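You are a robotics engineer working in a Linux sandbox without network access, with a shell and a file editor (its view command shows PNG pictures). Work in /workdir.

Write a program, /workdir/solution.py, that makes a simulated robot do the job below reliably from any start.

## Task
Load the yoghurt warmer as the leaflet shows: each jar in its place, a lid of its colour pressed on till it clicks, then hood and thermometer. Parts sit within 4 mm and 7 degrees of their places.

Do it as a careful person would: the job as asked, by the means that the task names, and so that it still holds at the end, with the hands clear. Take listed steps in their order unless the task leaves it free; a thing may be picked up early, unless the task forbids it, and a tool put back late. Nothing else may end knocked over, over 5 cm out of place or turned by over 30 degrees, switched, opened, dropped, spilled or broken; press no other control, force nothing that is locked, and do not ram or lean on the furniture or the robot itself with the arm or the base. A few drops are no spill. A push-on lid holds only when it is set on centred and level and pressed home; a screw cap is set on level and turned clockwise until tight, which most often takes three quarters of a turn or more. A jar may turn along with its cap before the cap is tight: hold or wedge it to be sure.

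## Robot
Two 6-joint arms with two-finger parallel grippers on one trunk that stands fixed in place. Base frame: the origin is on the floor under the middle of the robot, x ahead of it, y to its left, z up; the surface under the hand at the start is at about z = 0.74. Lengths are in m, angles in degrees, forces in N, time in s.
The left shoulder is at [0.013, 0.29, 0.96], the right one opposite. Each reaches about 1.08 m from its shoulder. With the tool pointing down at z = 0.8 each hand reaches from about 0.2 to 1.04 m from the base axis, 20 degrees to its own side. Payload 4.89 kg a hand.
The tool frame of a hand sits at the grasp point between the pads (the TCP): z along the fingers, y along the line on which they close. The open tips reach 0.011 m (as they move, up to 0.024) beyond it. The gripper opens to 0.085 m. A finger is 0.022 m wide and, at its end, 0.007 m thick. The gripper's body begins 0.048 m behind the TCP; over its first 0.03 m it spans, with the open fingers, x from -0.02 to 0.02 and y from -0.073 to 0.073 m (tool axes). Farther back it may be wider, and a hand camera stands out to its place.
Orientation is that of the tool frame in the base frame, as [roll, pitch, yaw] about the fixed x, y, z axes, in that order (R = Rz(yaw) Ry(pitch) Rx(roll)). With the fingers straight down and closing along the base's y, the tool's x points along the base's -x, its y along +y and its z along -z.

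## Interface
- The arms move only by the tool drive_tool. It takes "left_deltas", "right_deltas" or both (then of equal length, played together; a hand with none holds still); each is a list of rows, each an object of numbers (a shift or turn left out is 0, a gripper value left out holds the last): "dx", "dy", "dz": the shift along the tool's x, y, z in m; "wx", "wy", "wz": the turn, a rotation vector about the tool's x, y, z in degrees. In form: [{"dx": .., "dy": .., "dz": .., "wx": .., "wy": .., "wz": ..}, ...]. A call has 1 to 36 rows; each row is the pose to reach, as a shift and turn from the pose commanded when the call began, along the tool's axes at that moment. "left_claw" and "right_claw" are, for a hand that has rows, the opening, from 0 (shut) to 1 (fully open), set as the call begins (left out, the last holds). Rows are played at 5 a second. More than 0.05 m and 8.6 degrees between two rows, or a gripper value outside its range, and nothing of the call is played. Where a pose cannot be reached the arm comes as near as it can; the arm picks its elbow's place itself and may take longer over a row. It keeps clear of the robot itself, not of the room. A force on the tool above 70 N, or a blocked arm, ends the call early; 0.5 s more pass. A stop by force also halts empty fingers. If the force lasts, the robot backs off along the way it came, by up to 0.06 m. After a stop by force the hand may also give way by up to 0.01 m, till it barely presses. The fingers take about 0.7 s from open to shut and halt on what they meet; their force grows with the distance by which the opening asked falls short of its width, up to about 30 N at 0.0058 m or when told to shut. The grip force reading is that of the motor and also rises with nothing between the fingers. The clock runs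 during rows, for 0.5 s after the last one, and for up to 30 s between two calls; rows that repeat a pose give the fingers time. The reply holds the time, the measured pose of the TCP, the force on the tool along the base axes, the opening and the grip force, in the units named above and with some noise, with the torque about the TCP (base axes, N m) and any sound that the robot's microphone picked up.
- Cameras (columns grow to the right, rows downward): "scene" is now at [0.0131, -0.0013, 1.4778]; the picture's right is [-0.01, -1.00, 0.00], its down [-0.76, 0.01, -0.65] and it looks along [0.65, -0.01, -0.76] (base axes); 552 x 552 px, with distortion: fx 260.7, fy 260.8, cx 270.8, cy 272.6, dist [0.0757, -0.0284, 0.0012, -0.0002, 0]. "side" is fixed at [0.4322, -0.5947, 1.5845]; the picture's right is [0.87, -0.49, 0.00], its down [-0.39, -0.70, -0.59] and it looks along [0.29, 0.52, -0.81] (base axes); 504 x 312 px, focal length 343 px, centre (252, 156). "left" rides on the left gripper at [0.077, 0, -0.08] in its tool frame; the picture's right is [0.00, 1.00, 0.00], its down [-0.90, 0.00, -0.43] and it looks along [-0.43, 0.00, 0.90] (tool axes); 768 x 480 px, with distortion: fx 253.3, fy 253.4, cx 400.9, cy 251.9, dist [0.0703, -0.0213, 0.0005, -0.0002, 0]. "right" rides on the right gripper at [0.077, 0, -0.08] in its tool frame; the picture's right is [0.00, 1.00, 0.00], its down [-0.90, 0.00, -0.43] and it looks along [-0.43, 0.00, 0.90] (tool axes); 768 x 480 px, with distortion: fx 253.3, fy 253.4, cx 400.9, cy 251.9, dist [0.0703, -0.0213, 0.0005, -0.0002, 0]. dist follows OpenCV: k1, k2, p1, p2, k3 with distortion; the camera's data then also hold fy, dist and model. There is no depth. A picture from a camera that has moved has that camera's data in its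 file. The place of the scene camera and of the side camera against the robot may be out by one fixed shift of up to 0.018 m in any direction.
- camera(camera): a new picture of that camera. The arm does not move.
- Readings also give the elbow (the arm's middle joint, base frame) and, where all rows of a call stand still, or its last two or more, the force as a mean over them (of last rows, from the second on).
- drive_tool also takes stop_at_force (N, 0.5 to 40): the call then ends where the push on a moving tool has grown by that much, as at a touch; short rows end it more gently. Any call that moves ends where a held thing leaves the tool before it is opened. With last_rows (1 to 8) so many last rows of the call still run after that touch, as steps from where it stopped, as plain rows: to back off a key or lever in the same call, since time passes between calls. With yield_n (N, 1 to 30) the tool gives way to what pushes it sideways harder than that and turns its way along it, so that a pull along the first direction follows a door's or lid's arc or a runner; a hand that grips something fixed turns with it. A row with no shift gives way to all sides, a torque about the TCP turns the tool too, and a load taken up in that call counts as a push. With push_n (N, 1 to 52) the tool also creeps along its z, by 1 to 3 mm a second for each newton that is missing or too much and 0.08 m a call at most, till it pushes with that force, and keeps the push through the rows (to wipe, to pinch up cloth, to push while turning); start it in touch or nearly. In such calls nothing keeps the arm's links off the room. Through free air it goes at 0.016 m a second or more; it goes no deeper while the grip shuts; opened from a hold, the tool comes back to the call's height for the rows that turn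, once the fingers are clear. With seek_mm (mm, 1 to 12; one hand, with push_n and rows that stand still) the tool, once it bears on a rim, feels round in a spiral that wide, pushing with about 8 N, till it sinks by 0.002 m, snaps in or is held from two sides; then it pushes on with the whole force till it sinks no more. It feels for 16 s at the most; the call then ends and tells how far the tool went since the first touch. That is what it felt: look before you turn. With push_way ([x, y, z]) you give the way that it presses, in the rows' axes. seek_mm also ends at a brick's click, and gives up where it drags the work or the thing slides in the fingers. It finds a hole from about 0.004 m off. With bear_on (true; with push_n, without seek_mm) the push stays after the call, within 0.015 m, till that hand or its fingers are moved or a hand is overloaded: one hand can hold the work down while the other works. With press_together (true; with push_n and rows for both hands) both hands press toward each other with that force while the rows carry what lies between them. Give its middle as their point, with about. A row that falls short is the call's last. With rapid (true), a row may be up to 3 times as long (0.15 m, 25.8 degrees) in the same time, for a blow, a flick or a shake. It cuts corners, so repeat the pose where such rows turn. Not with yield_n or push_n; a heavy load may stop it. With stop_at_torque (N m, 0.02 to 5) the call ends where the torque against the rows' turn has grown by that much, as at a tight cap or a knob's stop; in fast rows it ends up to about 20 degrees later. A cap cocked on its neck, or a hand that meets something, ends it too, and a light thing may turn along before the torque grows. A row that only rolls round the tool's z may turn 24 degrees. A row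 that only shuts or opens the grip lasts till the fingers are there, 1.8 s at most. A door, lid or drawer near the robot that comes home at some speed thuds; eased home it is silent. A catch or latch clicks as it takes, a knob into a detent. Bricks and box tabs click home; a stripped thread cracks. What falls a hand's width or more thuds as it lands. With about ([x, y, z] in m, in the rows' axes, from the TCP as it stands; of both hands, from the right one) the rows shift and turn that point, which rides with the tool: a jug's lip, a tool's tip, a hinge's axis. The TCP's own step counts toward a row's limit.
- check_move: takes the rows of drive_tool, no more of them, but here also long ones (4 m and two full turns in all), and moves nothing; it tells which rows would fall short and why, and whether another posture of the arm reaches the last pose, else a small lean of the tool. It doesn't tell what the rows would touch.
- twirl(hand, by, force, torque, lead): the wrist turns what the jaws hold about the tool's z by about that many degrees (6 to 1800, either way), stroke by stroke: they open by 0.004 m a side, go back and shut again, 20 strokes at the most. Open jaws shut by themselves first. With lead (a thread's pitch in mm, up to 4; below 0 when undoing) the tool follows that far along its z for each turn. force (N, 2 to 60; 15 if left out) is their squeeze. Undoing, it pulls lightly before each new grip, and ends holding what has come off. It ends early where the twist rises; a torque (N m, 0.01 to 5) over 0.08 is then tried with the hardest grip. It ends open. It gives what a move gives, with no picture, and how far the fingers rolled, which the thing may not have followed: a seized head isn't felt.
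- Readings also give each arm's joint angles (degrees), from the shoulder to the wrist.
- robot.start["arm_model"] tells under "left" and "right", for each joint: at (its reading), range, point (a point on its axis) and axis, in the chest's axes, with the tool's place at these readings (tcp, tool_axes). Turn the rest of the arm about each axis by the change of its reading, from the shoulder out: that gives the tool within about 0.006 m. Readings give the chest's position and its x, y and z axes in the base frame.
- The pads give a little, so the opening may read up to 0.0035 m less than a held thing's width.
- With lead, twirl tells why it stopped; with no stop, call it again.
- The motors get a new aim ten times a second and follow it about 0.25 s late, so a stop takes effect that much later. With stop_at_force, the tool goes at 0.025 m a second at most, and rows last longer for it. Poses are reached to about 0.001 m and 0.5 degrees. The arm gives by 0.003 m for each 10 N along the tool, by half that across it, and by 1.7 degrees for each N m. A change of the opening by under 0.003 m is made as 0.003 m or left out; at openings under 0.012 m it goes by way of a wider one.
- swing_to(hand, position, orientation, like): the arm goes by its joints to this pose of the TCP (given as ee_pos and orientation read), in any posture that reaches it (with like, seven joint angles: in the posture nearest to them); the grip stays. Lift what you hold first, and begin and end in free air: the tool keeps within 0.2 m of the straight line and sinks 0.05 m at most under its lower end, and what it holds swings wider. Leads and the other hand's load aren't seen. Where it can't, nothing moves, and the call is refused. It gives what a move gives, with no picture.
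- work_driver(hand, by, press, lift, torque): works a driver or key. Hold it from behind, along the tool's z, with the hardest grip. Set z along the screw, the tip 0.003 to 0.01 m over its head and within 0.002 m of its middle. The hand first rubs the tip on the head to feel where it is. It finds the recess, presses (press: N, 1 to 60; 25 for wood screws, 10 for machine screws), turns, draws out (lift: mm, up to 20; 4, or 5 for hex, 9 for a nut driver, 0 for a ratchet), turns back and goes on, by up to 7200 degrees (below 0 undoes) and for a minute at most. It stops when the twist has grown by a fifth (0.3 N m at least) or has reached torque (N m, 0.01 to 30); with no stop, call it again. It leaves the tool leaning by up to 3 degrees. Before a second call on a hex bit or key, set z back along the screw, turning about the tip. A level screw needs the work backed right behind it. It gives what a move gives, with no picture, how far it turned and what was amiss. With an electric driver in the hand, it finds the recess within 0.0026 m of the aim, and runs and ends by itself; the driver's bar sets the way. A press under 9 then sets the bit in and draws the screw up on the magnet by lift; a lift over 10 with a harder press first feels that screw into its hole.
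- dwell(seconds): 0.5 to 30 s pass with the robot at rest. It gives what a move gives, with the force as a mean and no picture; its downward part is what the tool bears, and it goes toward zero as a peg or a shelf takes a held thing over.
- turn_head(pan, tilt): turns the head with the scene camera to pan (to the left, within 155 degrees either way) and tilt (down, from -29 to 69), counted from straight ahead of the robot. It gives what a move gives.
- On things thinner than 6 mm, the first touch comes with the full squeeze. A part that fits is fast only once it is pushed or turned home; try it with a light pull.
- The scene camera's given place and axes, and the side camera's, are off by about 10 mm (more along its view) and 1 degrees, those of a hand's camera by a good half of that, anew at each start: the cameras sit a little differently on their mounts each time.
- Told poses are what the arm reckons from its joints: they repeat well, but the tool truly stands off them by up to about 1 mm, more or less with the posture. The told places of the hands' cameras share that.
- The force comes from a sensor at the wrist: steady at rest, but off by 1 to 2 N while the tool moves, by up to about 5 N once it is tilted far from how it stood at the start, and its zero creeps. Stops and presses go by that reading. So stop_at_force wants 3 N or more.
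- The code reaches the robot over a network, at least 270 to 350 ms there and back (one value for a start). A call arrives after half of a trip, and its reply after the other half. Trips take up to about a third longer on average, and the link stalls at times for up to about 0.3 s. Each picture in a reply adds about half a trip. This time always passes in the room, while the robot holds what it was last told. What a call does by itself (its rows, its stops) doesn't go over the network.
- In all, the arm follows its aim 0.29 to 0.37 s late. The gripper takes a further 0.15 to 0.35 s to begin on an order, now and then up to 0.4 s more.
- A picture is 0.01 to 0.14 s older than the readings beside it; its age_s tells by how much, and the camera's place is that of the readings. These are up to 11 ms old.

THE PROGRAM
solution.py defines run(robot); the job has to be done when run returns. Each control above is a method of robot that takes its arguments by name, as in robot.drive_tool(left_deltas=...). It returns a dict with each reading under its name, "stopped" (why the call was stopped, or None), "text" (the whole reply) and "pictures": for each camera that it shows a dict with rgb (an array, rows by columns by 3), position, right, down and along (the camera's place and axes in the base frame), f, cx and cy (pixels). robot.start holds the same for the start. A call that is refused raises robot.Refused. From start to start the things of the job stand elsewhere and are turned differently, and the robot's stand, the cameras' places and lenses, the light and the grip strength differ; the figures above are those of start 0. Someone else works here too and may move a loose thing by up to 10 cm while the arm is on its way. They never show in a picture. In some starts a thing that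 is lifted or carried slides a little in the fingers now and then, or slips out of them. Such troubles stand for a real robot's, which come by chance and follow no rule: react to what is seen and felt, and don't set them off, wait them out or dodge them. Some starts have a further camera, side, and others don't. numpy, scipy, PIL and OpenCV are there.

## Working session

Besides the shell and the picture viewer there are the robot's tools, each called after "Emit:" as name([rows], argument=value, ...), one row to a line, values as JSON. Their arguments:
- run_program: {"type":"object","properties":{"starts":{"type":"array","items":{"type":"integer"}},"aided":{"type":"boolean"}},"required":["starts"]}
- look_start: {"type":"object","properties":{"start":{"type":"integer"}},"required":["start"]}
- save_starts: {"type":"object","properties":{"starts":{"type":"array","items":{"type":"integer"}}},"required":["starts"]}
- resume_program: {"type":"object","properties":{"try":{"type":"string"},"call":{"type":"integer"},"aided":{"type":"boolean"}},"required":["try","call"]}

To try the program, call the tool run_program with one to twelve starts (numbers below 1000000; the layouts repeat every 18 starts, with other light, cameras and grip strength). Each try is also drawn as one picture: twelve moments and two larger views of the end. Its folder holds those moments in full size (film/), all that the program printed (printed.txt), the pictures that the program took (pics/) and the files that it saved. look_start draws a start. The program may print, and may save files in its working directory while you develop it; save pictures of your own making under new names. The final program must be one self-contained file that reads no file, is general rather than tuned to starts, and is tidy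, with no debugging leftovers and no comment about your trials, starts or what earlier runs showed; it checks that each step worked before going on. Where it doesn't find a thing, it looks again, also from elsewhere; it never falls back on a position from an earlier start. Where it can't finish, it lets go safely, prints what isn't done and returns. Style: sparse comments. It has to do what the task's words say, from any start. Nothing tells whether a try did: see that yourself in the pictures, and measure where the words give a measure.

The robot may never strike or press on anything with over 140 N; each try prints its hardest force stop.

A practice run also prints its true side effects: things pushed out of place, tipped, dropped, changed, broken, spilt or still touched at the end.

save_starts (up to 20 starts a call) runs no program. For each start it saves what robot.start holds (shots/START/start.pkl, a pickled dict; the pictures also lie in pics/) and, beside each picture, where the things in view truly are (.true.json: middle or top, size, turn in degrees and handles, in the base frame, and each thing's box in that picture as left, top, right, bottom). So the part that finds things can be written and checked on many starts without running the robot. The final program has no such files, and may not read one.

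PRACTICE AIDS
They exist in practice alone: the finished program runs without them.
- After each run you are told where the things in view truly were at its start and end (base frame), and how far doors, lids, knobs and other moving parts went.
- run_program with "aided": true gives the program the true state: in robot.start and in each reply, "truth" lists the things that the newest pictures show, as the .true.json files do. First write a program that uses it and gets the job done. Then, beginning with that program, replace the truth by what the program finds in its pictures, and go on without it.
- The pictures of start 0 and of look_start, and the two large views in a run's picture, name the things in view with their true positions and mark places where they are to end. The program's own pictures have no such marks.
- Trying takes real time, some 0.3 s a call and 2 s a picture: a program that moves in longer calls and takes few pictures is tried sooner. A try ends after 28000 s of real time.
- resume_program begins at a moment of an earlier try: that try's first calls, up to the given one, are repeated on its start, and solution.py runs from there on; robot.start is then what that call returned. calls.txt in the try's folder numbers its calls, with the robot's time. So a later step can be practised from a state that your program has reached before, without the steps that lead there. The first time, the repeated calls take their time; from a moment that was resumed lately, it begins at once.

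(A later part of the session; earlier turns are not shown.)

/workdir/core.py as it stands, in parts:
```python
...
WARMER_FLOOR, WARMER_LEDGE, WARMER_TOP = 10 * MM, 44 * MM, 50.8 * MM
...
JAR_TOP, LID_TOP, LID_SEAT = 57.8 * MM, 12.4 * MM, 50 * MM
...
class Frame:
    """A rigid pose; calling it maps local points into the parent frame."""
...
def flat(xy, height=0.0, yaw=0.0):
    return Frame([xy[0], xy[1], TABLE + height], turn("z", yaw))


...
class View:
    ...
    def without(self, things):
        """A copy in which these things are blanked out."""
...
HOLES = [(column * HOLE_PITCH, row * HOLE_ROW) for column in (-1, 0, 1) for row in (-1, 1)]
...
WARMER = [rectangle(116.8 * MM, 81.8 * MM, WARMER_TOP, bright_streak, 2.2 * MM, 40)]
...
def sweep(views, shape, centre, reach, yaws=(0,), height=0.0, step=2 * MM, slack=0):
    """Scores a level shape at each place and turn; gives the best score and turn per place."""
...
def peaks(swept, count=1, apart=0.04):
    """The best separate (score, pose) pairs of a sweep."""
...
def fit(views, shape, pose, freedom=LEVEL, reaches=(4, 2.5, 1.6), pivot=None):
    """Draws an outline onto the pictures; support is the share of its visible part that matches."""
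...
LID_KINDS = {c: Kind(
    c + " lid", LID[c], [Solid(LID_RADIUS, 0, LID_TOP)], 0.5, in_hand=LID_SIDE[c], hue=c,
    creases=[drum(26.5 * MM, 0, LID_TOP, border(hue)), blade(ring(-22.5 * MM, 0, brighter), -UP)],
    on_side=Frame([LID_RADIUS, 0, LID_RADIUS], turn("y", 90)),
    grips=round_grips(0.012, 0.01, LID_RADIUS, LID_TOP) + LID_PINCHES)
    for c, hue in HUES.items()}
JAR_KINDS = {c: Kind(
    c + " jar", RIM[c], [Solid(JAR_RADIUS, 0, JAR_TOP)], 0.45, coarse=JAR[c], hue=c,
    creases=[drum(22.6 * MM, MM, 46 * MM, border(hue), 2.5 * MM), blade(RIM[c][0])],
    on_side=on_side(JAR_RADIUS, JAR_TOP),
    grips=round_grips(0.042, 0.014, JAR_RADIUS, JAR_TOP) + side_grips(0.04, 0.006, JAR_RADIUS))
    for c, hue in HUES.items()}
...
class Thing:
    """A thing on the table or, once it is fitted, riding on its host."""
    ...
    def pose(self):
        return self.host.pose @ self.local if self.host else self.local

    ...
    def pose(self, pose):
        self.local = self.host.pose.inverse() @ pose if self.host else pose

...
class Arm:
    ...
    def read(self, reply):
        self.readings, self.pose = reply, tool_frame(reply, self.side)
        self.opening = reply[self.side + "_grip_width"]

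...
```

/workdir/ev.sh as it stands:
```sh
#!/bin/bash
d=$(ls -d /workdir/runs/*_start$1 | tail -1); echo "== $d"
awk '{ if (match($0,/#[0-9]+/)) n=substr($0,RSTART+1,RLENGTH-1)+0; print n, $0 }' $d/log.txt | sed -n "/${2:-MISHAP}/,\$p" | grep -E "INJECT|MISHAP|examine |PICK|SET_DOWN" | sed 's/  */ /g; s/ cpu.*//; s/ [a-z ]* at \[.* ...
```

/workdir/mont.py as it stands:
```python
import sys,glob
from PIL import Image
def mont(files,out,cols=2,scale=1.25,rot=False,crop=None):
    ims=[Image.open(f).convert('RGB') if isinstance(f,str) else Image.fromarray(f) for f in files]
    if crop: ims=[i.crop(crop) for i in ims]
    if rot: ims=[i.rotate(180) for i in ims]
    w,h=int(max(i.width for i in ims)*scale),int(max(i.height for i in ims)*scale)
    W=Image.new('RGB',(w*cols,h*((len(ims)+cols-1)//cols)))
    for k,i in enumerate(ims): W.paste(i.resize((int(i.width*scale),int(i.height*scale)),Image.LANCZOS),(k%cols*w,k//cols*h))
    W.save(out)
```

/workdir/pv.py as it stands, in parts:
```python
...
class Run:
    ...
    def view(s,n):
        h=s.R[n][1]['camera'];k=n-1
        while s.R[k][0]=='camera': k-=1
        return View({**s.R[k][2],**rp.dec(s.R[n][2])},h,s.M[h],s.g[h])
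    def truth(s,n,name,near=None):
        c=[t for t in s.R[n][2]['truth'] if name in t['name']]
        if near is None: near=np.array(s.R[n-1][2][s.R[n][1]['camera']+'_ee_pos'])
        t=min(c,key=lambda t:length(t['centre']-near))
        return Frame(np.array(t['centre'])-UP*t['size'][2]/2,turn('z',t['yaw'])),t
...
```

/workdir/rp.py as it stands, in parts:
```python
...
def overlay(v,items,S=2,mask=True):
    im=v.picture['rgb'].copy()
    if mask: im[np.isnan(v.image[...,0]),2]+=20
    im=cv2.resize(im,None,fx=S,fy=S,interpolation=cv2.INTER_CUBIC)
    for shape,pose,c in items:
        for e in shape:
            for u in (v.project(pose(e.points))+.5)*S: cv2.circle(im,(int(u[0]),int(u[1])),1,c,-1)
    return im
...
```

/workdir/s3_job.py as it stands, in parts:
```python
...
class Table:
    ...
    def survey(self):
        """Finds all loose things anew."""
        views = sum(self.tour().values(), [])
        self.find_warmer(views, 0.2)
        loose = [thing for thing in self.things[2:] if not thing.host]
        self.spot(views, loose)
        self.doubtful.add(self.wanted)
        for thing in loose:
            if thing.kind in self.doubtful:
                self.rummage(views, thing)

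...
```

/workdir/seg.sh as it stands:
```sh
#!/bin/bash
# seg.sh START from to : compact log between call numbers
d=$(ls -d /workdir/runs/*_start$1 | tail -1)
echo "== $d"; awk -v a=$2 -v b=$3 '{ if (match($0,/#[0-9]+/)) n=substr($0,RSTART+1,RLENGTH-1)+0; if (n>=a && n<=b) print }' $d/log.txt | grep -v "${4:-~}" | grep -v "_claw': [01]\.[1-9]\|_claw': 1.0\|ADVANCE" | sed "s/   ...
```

Emit:
run_program(starts=[2,3,8,9,10,11], aided=true)

```text
start 2: the program ran to its end; ended at 1370 s after 533 calls; force stops 0; side effects: none; picture: runs/027_start2/film.png
truly, at the start (base frame, m): yoghurt warmer middle [0.715, 0.13, 0.765], turned -79.0 degrees; jar rack middle [0.756, 0.4, 0.769], turned -89.0 degrees; plain yoghurt jar middle [0.613, -0.289, 0.769], turned -33.0 degrees; plain yoghurt jar middle [0.712, -0.076, 0.769], turned -118.0 degrees; pandan yoghurt jar middle [0.969, -0.07, 0.769], turned 2.0 degrees; pandan yoghurt jar middle [0.852, -0.076, 0.769], turned -159.0 degrees; taro yoghurt jar middle [0.956, -0.239, 0.769], turned 117.0 degrees; taro yoghurt jar middle [0.803, -0.209, 0.769], turned -1.0 degrees; warmer hood middle [0.566, 0.433, 0.771], turned -98.0 degrees; dial thermometer middle [0.537, 0.257, 0.758], turned -179.0 degrees; jar lid middle [0.524, 0.034, 0.746], turned 133.0 degrees; jar lid middle [0.769, -0.296, 0.746], turned -90.0 degrees; jar lid middle [0.513, -0.056, 0.746], turned 34.0 degrees; jar lid middle [0.585, -0.373, 0.746], turned 99.0 degrees; jar lid middle [0.514, -0.189, 0.746], turned 21.0 degrees; jar lid middle [0.656, -0.178, 0.746], turned -94.0 degrees
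truly, at the end (base frame, m): yoghurt warmer middle [0.715, 0.13, 0.765], turned -79.0 degrees; jar rack middle [0.715, 0.131, 0.779], turned -79.0 degrees; plain yoghurt jar middle [0.613, -0.289, 0.769], turned -33.0 degrees; plain yoghurt jar middle [0.712, -0.076, 0.769], turned -118.0 degrees; pandan yoghurt jar middle [0.969, -0.07, 0.769], turned 2.0 degrees; pandan yoghurt jar middle [0.769, 0.073, 0.785], turned -1.0 degrees; taro yoghurt jar middle [0.956, -0.239, 0.769], turned 117.0 degrees; taro yoghurt jar middle [0.803, -0.209, 0.769], turned -1.0 degrees; warmer hood middle [0.566, 0.433, 0.771], turned -98.0 degrees; dial thermometer middle [0.537, 0.257, 0.758], turned -179.0 degrees; jar lid middle [0.524, 0.034, 0.746], turned 133.0 degrees; jar lid middle [0.769, -0.296, 0.746], turned -90.0 degrees; jar lid middle [0.513, -0.056, 0.746], turned 34.0 degrees; jar lid middle [0.585, -0.373, 0.746], turned 99.0 degrees; jar lid middle [0.514, -0.189, 0.746], turned 21.0 degrees; jar lid middle [0.656, -0.178, 0.746], turned -94.0 degrees
Setback: the green jar slipped out of the fingers.
Setback: no hand can take the green jar.
Setback: no hand can take the green jar.
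Setback: no hand can take the green jar.
Setback: no hand can take the green jar.
Setback: the green jar is not where it was.
Not fitted: hood, white lid, green lid, purple lid, white lid, green lid, purple lid, white jar, green jar, purple jar, white jar, green jar, purple jar, thermometer.

start 3: the program ran to its end; ended at 1655 s after 693 calls; force stops 0; side effects: none; picture: runs/027_start3/film.png
truly, at the start (base frame, m): yoghurt warmer middle [0.742, 0.283, 0.765], turned 89.0 degrees; jar rack middle [0.828, 0.587, 0.769], turned -95.0 degrees; plain yoghurt jar middle [0.843, -0.078, 0.769], turned -125.0 degrees; plain yoghurt jar middle [0.716, 0.042, 0.769], turned -15.0 degrees; pandan yoghurt jar middle [0.81, -0.199, 0.769], turned -25.0 degrees; pandan yoghurt jar middle [0.631, 0.089, 0.769], turned 82.0 degrees; taro yoghurt jar middle [0.609, -0.155, 0.769], turned 118.0 degrees; taro yoghurt jar middle [0.742, -0.048, 0.769], turned -55.0 degrees; warmer hood middle [0.63, 0.542, 0.771], turned -88.0 degrees; dial thermometer middle [0.844, 0.024, 0.758], turned 8.0 degrees; jar lid middle [0.542, 0.033, 0.746], turned -102.0 degrees; jar lid middle [0.72, -0.136, 0.746], turned 56.0 degrees; jar lid middle [0.624, -0.036, 0.746], turned 82.0 degrees; jar lid middle [0.547, -0.06, 0.746], turned 88.0 degrees; jar lid middle [0.56, 0.17, 0.746], turned 19.0 degrees; jar lid middle [0.985, -0.068, 0.746], turned 129.0 degrees
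truly, at the end (base frame, m): yoghurt warmer middle [0.743, 0.283, 0.765], turned 89.0 degrees; jar rack middle [0.744, 0.282, 0.779], turned -91.0 degrees; plain yoghurt jar middle [0.706, 0.211, 0.779], turned -65.0 degrees; plain yoghurt jar middle [0.78, 0.209, 0.779], turned -30.0 degrees; pandan yoghurt jar middle [0.708, 0.282, 0.779], turned 5.0 degrees; pandan yoghurt jar middle [0.78, 0.282, 0.779], turned 79.0 degrees; taro yoghurt jar middle [0.708, 0.354, 0.779], turned -177.0 degrees; taro yoghurt jar middle [0.782, 0.352, 0.779], turned -71.0 degrees; warmer hood middle [0.742, 0.283, 0.815], turned -91.0 degrees; dial thermometer middle [0.742, 0.282, 0.824], turned 104.0 degrees; jar lid middle [0.706, 0.211, 0.805], turned -103.0 degrees; jar lid middle [0.78, 0.209, 0.805], turned 71.0 degrees; jar lid middle [0.78, 0.282, 0.805], turned 177.0 degrees; jar lid middle [0.708, 0.282, 0.805], turned 102.0 degrees; jar lid middle [0.782, 0.352, 0.805], turned 63.0 degrees; jar lid middle [0.708, 0.354, 0.805], turned 143.0 degrees
Setback: the rack slipped out of the fingers.
Setback: the green jar slipped out of the fingers.
Setback: the purple jar slipped out of the fingers.
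Setback: the green lid slipped out of the fingers.
The warmer is loaded.

start 8: the program ran to its end; ended at 1478 s after 629 calls; force stops 0; side effects: none; picture: runs/027_start8/film.png
truly, at the start (base frame, m): yoghurt warmer middle [0.639, 0.158, 0.765], turned -95.0 degrees; jar rack middle [0.771, 0.457, 0.769], turned -15.0 degrees; plain yoghurt jar middle [0.764, -0.049, 0.769], turned 76.0 degrees; plain yoghurt jar middle [0.451, -0.226, 0.769], turned 178.0 degrees; pandan yoghurt jar middle [0.781, -0.242, 0.769], turned 85.0 degrees; pandan yoghurt jar middle [0.494, 0.037, 0.769], turned -60.0 degrees; taro yoghurt jar middle [0.756, -0.159, 0.769], turned -24.0 degrees; taro yoghurt jar middle [0.662, -0.06, 0.769], turned -78.0 degrees; warmer hood middle [0.491, 0.418, 0.771], turned 88.0 degrees; dial thermometer middle [0.622, -0.175, 0.758], turned 79.0 degrees; jar lid middle [0.451, -0.114, 0.746], turned -16.0 degrees; jar lid middle [0.531, -0.183, 0.746], turned -174.0 degrees; jar lid middle [0.542, -0.077, 0.746], turned -54.0 degrees; jar lid middle [0.693, -0.31, 0.746], turned 17.0 degrees; jar lid middle [0.461, -0.32, 0.746], turned -105.0 degrees; jar lid middle [0.583, -0.299, 0.746], turned -146.0 degrees
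truly, at the end (base frame, m): yoghurt warmer middle [0.639, 0.158, 0.765], turned -95.0 degrees; jar rack middle [0.64, 0.157, 0.779], turned -95.0 degrees; plain yoghurt jar middle [0.609, 0.232, 0.779], turned 86.0 degrees; plain yoghurt jar middle [0.683, 0.225, 0.779], turned 173.0 degrees; pandan yoghurt jar middle [0.604, 0.162, 0.779], turned 125.0 degrees; pandan yoghurt jar middle [0.676, 0.154, 0.779], turned -35.0 degrees; taro yoghurt jar middle [0.598, 0.089, 0.779], turned 2.0 degrees; taro yoghurt jar middle [0.671, 0.082, 0.779], turned -98.0 degrees; warmer hood middle [0.639, 0.157, 0.815], turned 85.0 degrees; dial thermometer middle [0.639, 0.157, 0.824], turned 116.0 degrees; jar lid middle [0.609, 0.232, 0.805], turned -6.0 degrees; jar lid middle [0.683, 0.225, 0.805], turned -161.0 degrees; jar lid middle [0.676, 0.154, 0.805], turned -139.0 degrees; jar lid middle [0.604, 0.162, 0.805], turned 27.0 degrees; jar lid middle [0.598, 0.089, 0.805], turned -95.0 degrees; jar lid middle [0.671, 0.082, 0.805], turned -120.0 degrees
Setback: the green lid slipped out of the fingers.
Setback: the purple lid slipped out of the fingers.
Setback: the white lid slipped out of the fingers.
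The warmer is loaded.

start 9: the program ran to its end; ended at 2106 s after 914 calls; force stops 0; side effects: none; picture: runs/027_start9/film.png
truly, at the start (base frame, m): yoghurt warmer middle [0.67, 0.087, 0.765], turned -98.0 degrees; jar rack middle [0.701, 0.391, 0.769], turned -92.0 degrees; plain yoghurt jar middle [0.784, -0.131, 0.769], turned 87.0 degrees; plain yoghurt jar middle [0.646, -0.283, 0.769], turned 65.0 degrees; pandan yoghurt jar middle [0.494, -0.394, 0.769], turned -179.0 degrees; pandan yoghurt jar middle [0.588, -0.101, 0.769], turned 69.0 degrees; taro yoghurt jar middle [0.832, -0.217, 0.769], turned 9.0 degrees; taro yoghurt jar middle [0.675, -0.174, 0.769], turned -15.0 degrees; warmer hood middle [0.52, 0.363, 0.771], turned -89.0 degrees; dial thermometer middle [0.576, -0.193, 0.758], turned -39.0 degrees; jar lid middle [0.597, -0.414, 0.746], turned 52.0 degrees; jar lid middle [0.552, -0.31, 0.746], turned -84.0 degrees; jar lid middle [0.477, -0.145, 0.746], turned -30.0 degrees; jar lid middle [0.464, -0.255, 0.746], turned -114.0 degrees; jar lid middle [0.472, -0.041, 0.746], turned 136.0 degrees; jar lid middle [0.732, -0.294, 0.746], turned -12.0 degrees
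truly, at the end (base frame, m): yoghurt warmer middle [0.67, 0.087, 0.765], turned -98.0 degrees; jar rack middle [0.671, 0.086, 0.779], turned -98.0 degrees; plain yoghurt jar middle [0.718, 0.152, 0.779], turned 94.0 degrees; plain yoghurt jar middle [0.644, 0.161, 0.779], turned 28.0 degrees; pandan yoghurt jar middle [0.635, 0.091, 0.779], turned -172.0 degrees; pandan yoghurt jar middle [0.709, 0.081, 0.779], turned 76.0 degrees; taro yoghurt jar middle [0.698, 0.01, 0.779], turned 28.0 degrees; taro yoghurt jar middle [0.625, 0.02, 0.779], turned 4.0 degrees; warmer hood middle [0.671, 0.086, 0.815], turned -98.0 degrees; dial thermometer middle [0.672, 0.085, 0.824], turned 52.0 degrees; jar lid middle [0.644, 0.161, 0.805], turned 60.0 degrees; jar lid middle [0.718, 0.152, 0.805], turned -62.0 degrees; jar lid middle [0.709, 0.081, 0.805], turned -23.0 degrees; jar lid middle [0.635, 0.091, 0.805], turned -87.0 degrees; jar lid middle [0.698, 0.01, 0.805], turned 128.0 degrees; jar lid middle [0.625, 0.02, 0.805], turned 38.0 degrees
Setback: the purple jar is not where it was.
Setback: the purple lid slipped out of the fingers.
Setback: the green lid slipped out of the fingers.
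Setback: the place for the hood is not in sight.
Setback: the place for the hood is not in sight.
Setback: the place for the hood is not in sight.
Setback: the place for the hood is not in sight.
Setback: the place for the hood is not in sight.
The warmer is loaded.

start 10: the program ran to its end; ended at 2230 s after 957 calls; force stops 0; side effects: none; picture: runs/027_start10/film.png
truly, at the start (base frame, m): yoghurt warmer middle [0.835, 0.167, 0.765], turned -89.0 degrees; jar rack middle [0.87, 0.487, 0.769], turned -82.0 degrees; plain yoghurt jar middle [0.99, -0.1, 0.769], turned 172.0 degrees; plain yoghurt jar middle [0.873, -0.03, 0.769], turned -107.0 degrees; pandan yoghurt jar middle [0.706, -0.266, 0.769], turned -164.0 degrees; pandan yoghurt jar middle [0.826, -0.279, 0.769], turned 155.0 degrees; taro yoghurt jar middle [0.904, -0.117, 0.769], turned 65.0 degrees; taro yoghurt jar middle [0.817, -0.182, 0.769], turned 168.0 degrees; warmer hood middle [0.663, 0.442, 0.771], turned -90.0 degrees; dial thermometer middle [0.646, 0.264, 0.758], turned -79.0 degrees; jar lid middle [0.631, -0.113, 0.746], turned -91.0 degrees; jar lid middle [0.606, -0.189, 0.746], turned -91.0 degrees; jar lid middle [0.75, -0.014, 0.746], turned -3.0 degrees; jar lid middle [0.618, -0.289, 0.746], turned -70.0 degrees; jar lid middle [0.617, 0.069, 0.746], turned 118.0 degrees; jar lid middle [0.706, -0.126, 0.746], turned -91.0 degrees
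truly, at the end (base frame, m): yoghurt warmer middle [0.836, 0.167, 0.765], turned -89.0 degrees; jar rack middle [0.836, 0.167, 0.779], turned -89.0 degrees; plain yoghurt jar middle [0.797, 0.239, 0.779], turned -156.0 degrees; plain yoghurt jar middle [0.871, 0.239, 0.779], turned 149.0 degrees; pandan yoghurt jar middle [0.874, 0.167, 0.779], turned -118.0 degrees; pandan yoghurt jar middle [0.798, 0.167, 0.779], turned 171.0 degrees; taro yoghurt jar middle [0.801, 0.095, 0.779], turned 80.0 degrees; taro yoghurt jar middle [0.875, 0.095, 0.779], turned 74.0 degrees; warmer hood middle [0.836, 0.168, 0.815], turned -89.0 degrees; dial thermometer middle [0.836, 0.168, 0.824], turned 95.0 degrees; jar lid middle [0.797, 0.239, 0.805], turned -74.0 degrees; jar lid middle [0.871, 0.239, 0.805], turned -50.0 degrees; jar lid middle [0.874, 0.167, 0.805], turned -177.0 degrees; jar lid middle [0.798, 0.167, 0.805], turned -54.0 degrees; jar lid middle [0.801, 0.095, 0.805], turned -38.0 degrees; jar lid middle [0.875, 0.095, 0.805], turned -75.0 degrees
Setback: the purple jar slipped out of the fingers.
Setback: the white lid slipped out of the fingers.
Setback: the green lid slipped out of the fingers.
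Setback: the purple lid slipped out of the fingers.
Setback: the thermometer slipped out of the fingers.
The warmer is loaded.

start 11: the program ran to its end; ended at 1693 s after 765 calls; force stops 0; side effects: none; picture: runs/027_start11/film.png
truly, at the start (base frame, m): yoghurt warmer middle [0.807, 0.121, 0.765], turned -91.0 degrees; jar rack middle [0.85, 0.387, 0.769], turned -93.0 degrees; plain yoghurt jar middle [0.715, -0.254, 0.769], turned 18.0 degrees; plain yoghurt jar middle [0.671, 0.004, 0.769], turned 3.0 degrees; pandan yoghurt jar middle [0.906, -0.081, 0.769], turned 93.0 degrees; pandan yoghurt jar middle [0.823, -0.088, 0.769], turned 163.0 degrees; taro yoghurt jar middle [0.963, -0.185, 0.769], turned -111.0 degrees; taro yoghurt jar middle [0.809, -0.168, 0.769], turned -71.0 degrees; warmer hood middle [0.666, 0.386, 0.771], turned -84.0 degrees; dial thermometer middle [0.596, 0.068, 0.758], turned -65.0 degrees; jar lid middle [0.684, -0.169, 0.746], turned 139.0 degrees; jar lid middle [0.867, -0.273, 0.746], turned 26.0 degrees; jar lid middle [0.593, -0.164, 0.746], turned 68.0 degrees; jar lid middle [0.625, -0.25, 0.746], turned -90.0 degrees; jar lid middle [0.689, -0.073, 0.746], turned -163.0 degrees; jar lid middle [0.68, -0.405, 0.746], turned -124.0 degrees
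truly, at the end (base frame, m): yoghurt warmer middle [0.807, 0.121, 0.765], turned -91.0 degrees; jar rack middle [0.807, 0.121, 0.779], turned -91.0 degrees; plain yoghurt jar middle [0.771, 0.193, 0.779], turned -17.0 degrees; plain yoghurt jar middle [0.845, 0.193, 0.779], turned -27.0 degrees; pandan yoghurt jar middle [0.771, 0.123, 0.779], turned 92.0 degrees; pandan yoghurt jar middle [0.844, 0.121, 0.779], turned -152.0 degrees; taro yoghurt jar middle [0.844, 0.051, 0.779], turned -82.0 degrees; taro yoghurt jar middle [0.769, 0.05, 0.779], turned -57.0 degrees; warmer hood middle [0.666, 0.386, 0.771], turned -84.0 degrees; dial thermometer middle [0.596, 0.068, 0.758], turned -65.0 degrees; jar lid middle [0.829, 0.084, 0.814], turned 148.0 degrees; jar lid middle [0.867, -0.273, 0.746], turned 26.0 degrees; jar lid middle [0.593, -0.164, 0.746], turned 68.0 degrees; jar lid middle [0.625, -0.25, 0.746], turned -90.0 degrees; jar lid middle [0.689, -0.073, 0.746], turned -163.0 degrees; jar lid middle [0.68, -0.405, 0.746], turned -124.0 degrees
Setback: the white jar slipped out of the fingers.
Setback: the white lid slipped out of the fingers.
Setback: the white lid is not where it was.
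Setback: the white lid is not where it was.
Setback: the white lid is not where it was.
Setback: the white lid is not where it was.
Setback: the white lid is not where it was.
Not fitted: hood, white lid, green lid, purple lid, white lid, green lid, purple lid, thermometer.
```

```bash
cd /workdir; sed -n '/INSERT left hood/,$p' runs/027_start9/log.txt | grep -E "pic|fit s|find_warmer|MISHAP|peaks" | sed 's/  */ /g' | head -24 | tr '\n' ';' | cut -c1-1500; echo; ./ev.sh 11 "INJECT white lid" 22; ./ev.sh 2 INJECT 8
```

```text
 #479 pic left; #481 pic left; ~peaks [0.1]; fit s0.27 v0.08 [-0.9 -0.1 0. ] [0. 0. 0.1]; find_warmer False err [-0. -0.4 0.4] yaw 0.3 tilt 0; #483 pic left; #485 pic left; ~peaks [0.1]; fit s0.25 v0.08 [0.7 0. 0. ] [0. 0. 0.]; find_warmer False err [-0. -0.4 0.4] yaw 0.3 tilt 0; #487 pic left; #489 pic left; ~peaks [0.02]; fit s0.11 v0.39 [-0.2 0.4 0. ] [0. 0. 0.5]; find_warmer False err [-0. -0.4 0.4] yaw 0.3 tilt 0; #491 pic left; #493 pic left; ~peaks [0.02]; fit s0.10 v0.21 [-0.2 0.4 0. ] [ 0. 0. -0.3]; find_warmer False err [-0. -0.4 0.4] yaw 0.3 tilt 0;MISHAP the place for the hood is not in sight; #498 pic left; #507 pic right; #509 pic right;

== /workdir/runs/027_start11
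241 INJECT white lid
243 MISHAP the white lid slipped
288 examine 0.49 [ 866.1 -273.1 740. ] y0.0
301 examine 0.64 [828.7 84.1 808.1] y0.0
312 examine 0.54 [ 865.5 -273.2 740. ] y0.0
323 examine 0.00 None
333 examine 0.00 None
343 examine 0.00 None
353 examine 0.00 None
353 PICK left white lid grip(w54 lean0)
355 MISHAP the white lid is not where it was
398 examine 0.54 [ 865.8 -273. 740. ] y0.0
411 examine 0.64 [828.9 84.1 808.1] y0.0
422 examine 0.54 [ 865.7 -273. 740. ] y-14.4
432 examine 0.51 [ 865.5 -273. 740. ] y1.5
443 examine 0.00 None
453 examine 0.00 None
463 examine 0.00 None
463 PICK left white lid grip(w54 lean0)
465 MISHAP the white lid is not where it was
508 examine 0.51 [ 865.4 -273. 740. ] y0.0
520 examine 0.64 [828.9 84.2 808.2] y0.0
== /workdir/runs/027_start2
72 INJECT green jar
74 MISHAP the green jar slipped
113 examine 0.86 [969.6 -70.3 740. ] y0.0
124 examine 0.46 [774.6 84.6 808.3] y71.7 tilt152
134 examine 0.45 [777. 86.2 810. ] y55.6 tilt145
144 examine 0.00 None
154 examine 0.00 None
164 examine 0.00 None
```

```bash
cd /workdir && cat > t28.py <<'E'
from pv import *
r=Run('027_start9')
P,_=r.truth(481,'yoghurt warmer')
T=[rp.overlay(r.view(n),[(WARMER,P,(255,0,0))] if n==479 else [],1,False) for n in (479,481,487,489)]
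mont(T,'v/a.png',cols=2,scale=1,rot=True)
E
OMP_NUM_THREADS=1 python t28.py; ./seg.sh 9 476 490 'fit\|peaks\|find\|load' | cut -c1-100;  ./seg.sh 11 353 356 'xx' | cut -c1-100
```

```text
== /workdir/runs/027_start9
 #477~ t1113 l [519.5 363.4 157.5] F [ 1.4 -0.8 -3. ] w28.0 
INSERT left hood on warmer [ 0. 0. 44.] y180.0
 #478~ t1118 l [633.2 -19.5 155.8] F [ 1.3 -0.3 -2.4] w28.0 
 #479 pic left
 #480~ t1122 l [663.4 198.6 156.2] F [ 0.9 -1.1 -3.1] w28.0 
 #481 pic left
 #482~ t1126 l [633.1 -19.6 155.9] F [ 1.1 -0.1 -2.7] w28.0 
 #483 pic left
 #484~ t1129 l [663.7 198.5 156.4] F [ 1. -0.8 -2.8] w28.0 
 #485 pic left
 #486~ t1133 l [633.2 -19.7 186.7] F [ 1.3 -0.7 -2.4] w28.0 
 #487 pic left
 #488~ t1137 l [663.7 198.7 186.6] F [ 1. -0.7 -2.6] w28.0 
 #489 pic left
 #490~ t1141 l [634. -19.5 216.4] F [ 1.3 -0.4 -2.7] w28.0 
== /workdir/runs/027_start11
 #353 pic left
 examine 0.00 white lid at [725. 150. 788.]
PICK left white lid grip(w54 lean0)
 #354~ t808 l [828.5 84. 111.7] F [-0.1 -0.3 -0.1] w85.3 
 #355 pic left
 ~peaks [0.34]
 fit s0.36 v1.00 [-0.2 0. 0. ] [0. 0. 0.]
MISHAP the white lid is not where it was
FREE_HANDS
 #356~ t810 r [ 419.9 -619.5 329. ] F [ 0.1 0.4 -0.1] w85.3 
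```

View /workdir/v/a.png

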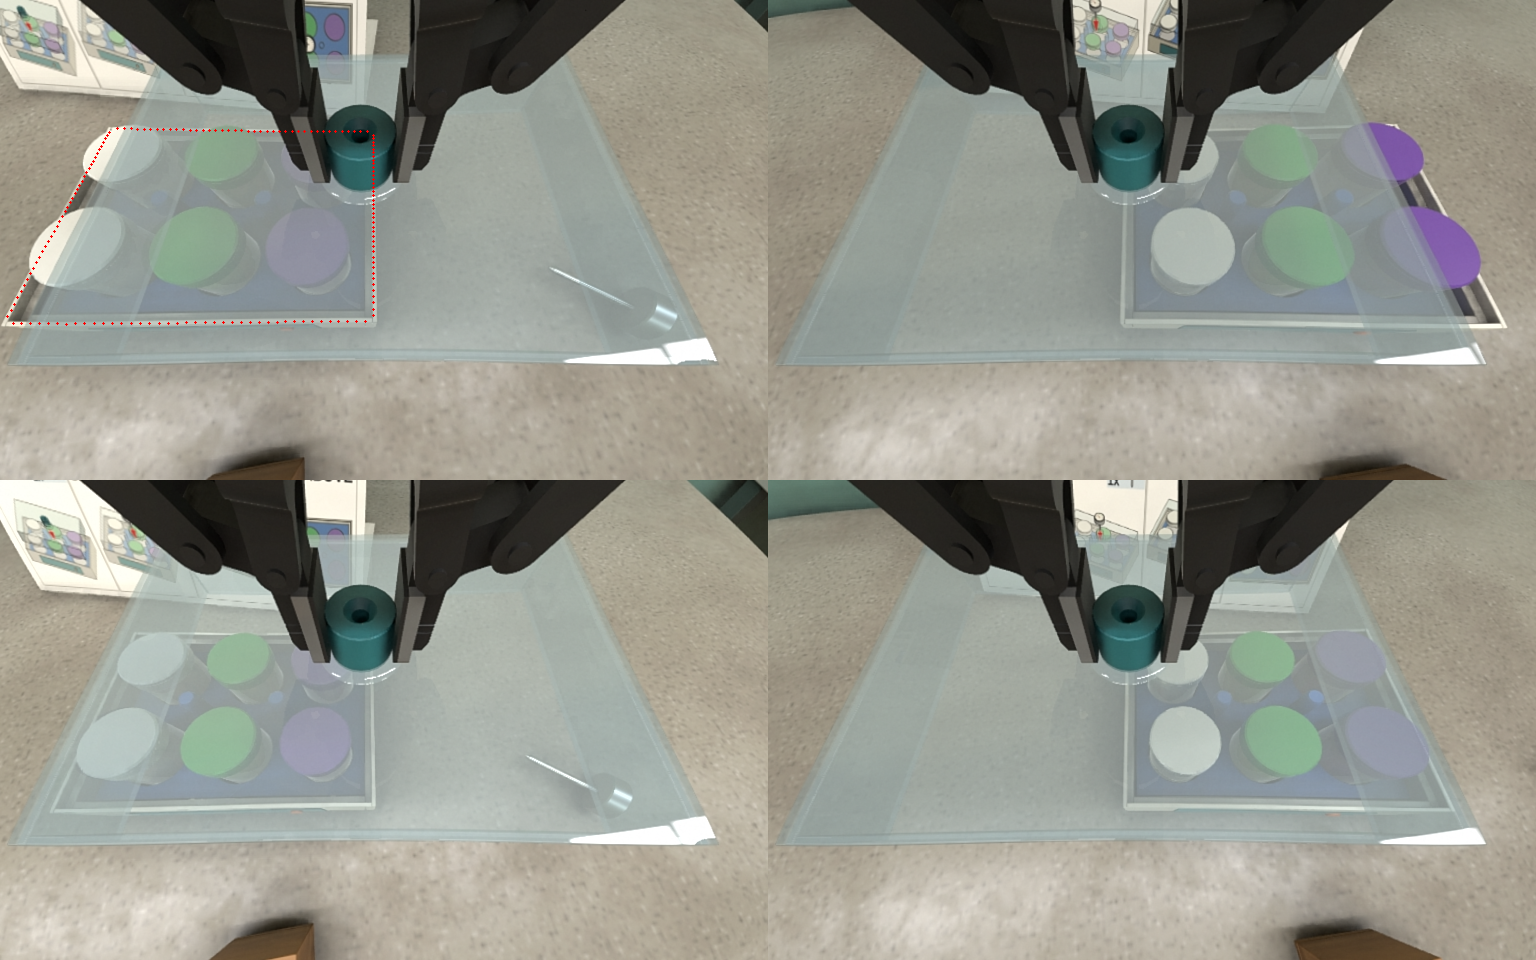

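```bash
cd /workdir && cat > t29.py <<'E'
from pv import *
import glob
what=sys.argv[1]
for d in sorted(glob.glob('runs/01[23]_*')+glob.glob('runs/02[127]_*')):
    log=open(d+'/log.txt').read()
    m=re.search(r'INSERT \w+ %s[\s\S]*?#(\d+) pic[\s\S]*?#(\d+) pic[\s\S]*?fit (s\S+ v\S+)[\s\S]*?find_warmer (.*)'%what,log)
    if not m: continue
    old=m.group(3)+' '+re.sub(' +',' ',m.group(4))[:-7]
    if what=='rack': print(d[5:],old);continue
    r=Run(d[5:]);ns=[int(m.group(i)) for i in (1,2)]
    try: P,_=r.truth(ns[1],'yoghurt warmer')
    except Exception: continue
    P=flat(P.xy,0,P.yaw)
    fill=[]
    for h in HOLES:
        for k,z in ((JAR_KINDS['white'],WARMER_FLOOR),(LID_KINDS['white'],WARMER_FLOOR+LID_SEAT)):
            t=Thing(k);t.pose=P@Frame([*h,z]);fill.append(t)
    V=[r.view(n).without(fill) for n in ns]
    pk=peaks(sweep(V,WARMER,P.xy,.13,P.yaw+np.arange(-39,40,1.5)),2,.012)
    f=fit(V,WARMER,pk[0][1],(2,2,0,0,0,1.3))
    print(d[5:],old,'| %.2f %.2f s%.2f v%.2f'%(pk[0][0],pk[1][0],f.support,f.seen),(f.pose.xy-P.xy)*1e3,'%.1f'%(f.pose.yaw-P.yaw),flush=True)
E
OMP_NUM_THREADS=1 python t29.py hood; python t29.py rack | awk '{printf "%s %s %s %s; ", substr($1,2), $2,$3,$NF}'
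```

```text
012_start10 s1.00 v0.33 True err [-0.2 0.3 0.4] yaw -0.0 | 0.46 0.27 s0.77 v0.69 [-0.3  0.3] -0.0
012_start12 s1.00 v0.33 True err [-0.4 1.5 0.4] yaw -0.1 | 0.46 0.28 s0.77 v0.69 [-0.5  1.4] -0.1
012_start13 s1.00 v0.33 True err [0.5 0.9 0.4] yaw 0.1 | 0.44 0.26 s0.86 v0.68 [0.3 0.9] 0.1
012_start14 s1.00 v0.32 True err [-0.2 0.1 0.4] yaw -0.0 | 0.52 0.29 s0.72 v0.68 [-0.2  0.2] -0.0
012_start7 s0.88 v0.33 True err [-0.2 -0.5 0.4] yaw 0.4 | 0.43 0.25 s0.81 v0.69 [-0.2 -0.3] 0.4
012_start8 s1.00 v0.32 True err [ 0.3 -0.9 0.4] yaw 0.1 | 0.41 0.24 s0.72 v0.68 [ 0.3 -0.7] 0.1
012_start9 s0.90 v0.25 True err [0.3 0.7 0.4] yaw 0.2 | 0.45 0.27 s0.64 v0.66 [ 0.  -1.2] 0.2
013_start11 s0.36 v0.07 True err [-0.3 -0.1 0.4] yaw 0.5 | 0.28 0.17 s0.58 v0.63 [ 0.2 -0. ] 0.4
013_start13 s0.48 v0.10 True err [-0. 0.4 0.4] yaw -0.1 | 0.32 0.20 s0.77 v0.62 [0.  0.4] -0.1
013_start15 s0.56 v0.11 True err [-0.2 -0.2 0.4] yaw 0.2 | 0.32 0.21 s0.72 v0.64 [-0.1 -0.2] 0.3
013_start16 s0.48 v0.10 True err [ 0.5 -0.2 0.4] yaw 0.6 | 0.32 0.18 s0.63 v0.63 [ 0.3 -0.3] 0.6
021_start0 s0.58 v0.40 True err [-0.2 -1.5 0.4] yaw -0.3 | 0.31 0.27 s0.80 v0.26 [-0.3 -1.8] -0.4
021_start1 s0.48 v0.10 True err [-0.3 -0.3 0.4] yaw -0.3 | 0.31 0.23 s0.71 v0.64 [ 0.1 -0.5] -0.2
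022_start4 s0.53 v0.11 True err [-0.1 0.2 0.4] yaw -0.3 | 0.28 0.19 s0.66 v0.62 [-0.1  0.2] -0.3
022_start7 s0.53 v0.11 True err [-0.4 -0. 0.4] yaw 0.4 | 0.29 0.20 s0.69 v0.64 [-0.4 -0. ] 0.4
027_start10 s0.36 v0.11 True err [-0.7 0.9 0.4] yaw 0.0 | 0.27 0.26 s0.66 v0.63 [-0.6  0.5] -0.0
027_start3 s0.97 v0.22 True err [-0.1 -0.1 0.4] yaw 0.0 | 0.31 0.18 s0.69 v0.64 [-0.4 -0.2] -0.0
027_start8 s0.44 v0.10 True err [-0.2 -0.6 0.4] yaw 0.3 | 0.29 0.20 s0.70 v0.63 [-0.1 -0.8] 0.2
027_start9 s0.27 v0.08 False err [-0. -0.4 0.4] yaw 0.3 | 0.33 0.21 s0.61 v0.65 [ 0.  -1.1] 0.3
12_start10 s0.82 v0.51 0.0; 12_start12 s0.72 v0.52 -0.1; 12_start13 s0.86 v0.47 -0.1; 12_start14 s0.80 v0.44 0.1; 12_start7 s0.98 v0.34 0.4; 12_start8 s0.85 v0.25 0.1; 12_start9 s0.98 v0.41 0.2; 13_start10 s0.87 v0.34 0.2; 13_start11 s0.76 v0.24 0.4; 13_start13 s0.92 v0.31 -0.3; 13_start15 s0.82 v0.38 0.3; 13_start16 s0.65 v0.46 0.5; 13_start17 s0.75 v0.39 -0.2; 21_start0 s0.38 v0.30 -1.0; 21_start1 s0.74 v0.34 -0.3; 21_start2 s0.62 v0.30 -0.6; 21_start3 s0.43 v0.66 -0.2; 22_start4 s0.94 v0.34 -0.3; 22_start5 s0.90 v0.30 0.1; 22_start6 s1.00 v0.35 0.1; 22_start7 s0.89 v0.29 0.5; 27_start10 s0.90 v0.33 0.0; 27_start11 s0.78 v0.24 0.4; 27_start2 s0.57 v0.30 -0.4; 27_start3 s0.48 v0.67 -0.1; 27_start8 s0.74 v0.36 0.3; 27_start9 s0.90 v0.25 0.3; 
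```

```bash
cd /workdir && sed -n '/def sight/,/raise Mishap/p' runs/012_start10/solution.py | head -20; cat > t28.py <<'E'
from pv import *
T=[]
for d,what in (('012_start10','hood'),('012_start10','rack'),('021_start0','rack'),('027_start3','rack')):
  r=Run(d)
  m=re.search(r'INSERT \w+ %s[\s\S]*?#(\d+) pic[\s\S]*?#(\d+) pic'%what,r.log)
  T+=[rp.overlay(r.view(int(m.group(i))),[],1,False) for i in (1,2)]
mont(T,'v/a.png',cols=2,scale=.7,rot=True)
E
OMP_NUM_THREADS=1 python t28.py
```

```text
    def sight(self, arm, host, seat):
        """Looks at the warmer, the host and the load just before the load goes in."""
        thing, steady = arm.held, False
        outlooks = ([[(0.01, -0.11, lift), (0.01, 0.11, lift)] for lift in (0, 0, 0.03, 0.06)]
                    if thing.kind.wide else
                    [[(0.04, 0, 0)], [(0.01, 0.05, 0)], [(0.01, -0.05, 0)], [(0.03, 0, 0.06)]])
        for outlook in outlooks:
            above = self.hover(arm, host.pose @ seat @ thing.local.inverse())
            views = [self.peer(arm, above, *offset) for offset in outlook]
            steady = self.find_warmer(views)
            if steady and (host not in self.jars or self.refit(views, host)):
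                break
        if not steady:
            raise Mishap(f"the place for the {thing.kind.name} is not in sight")
```

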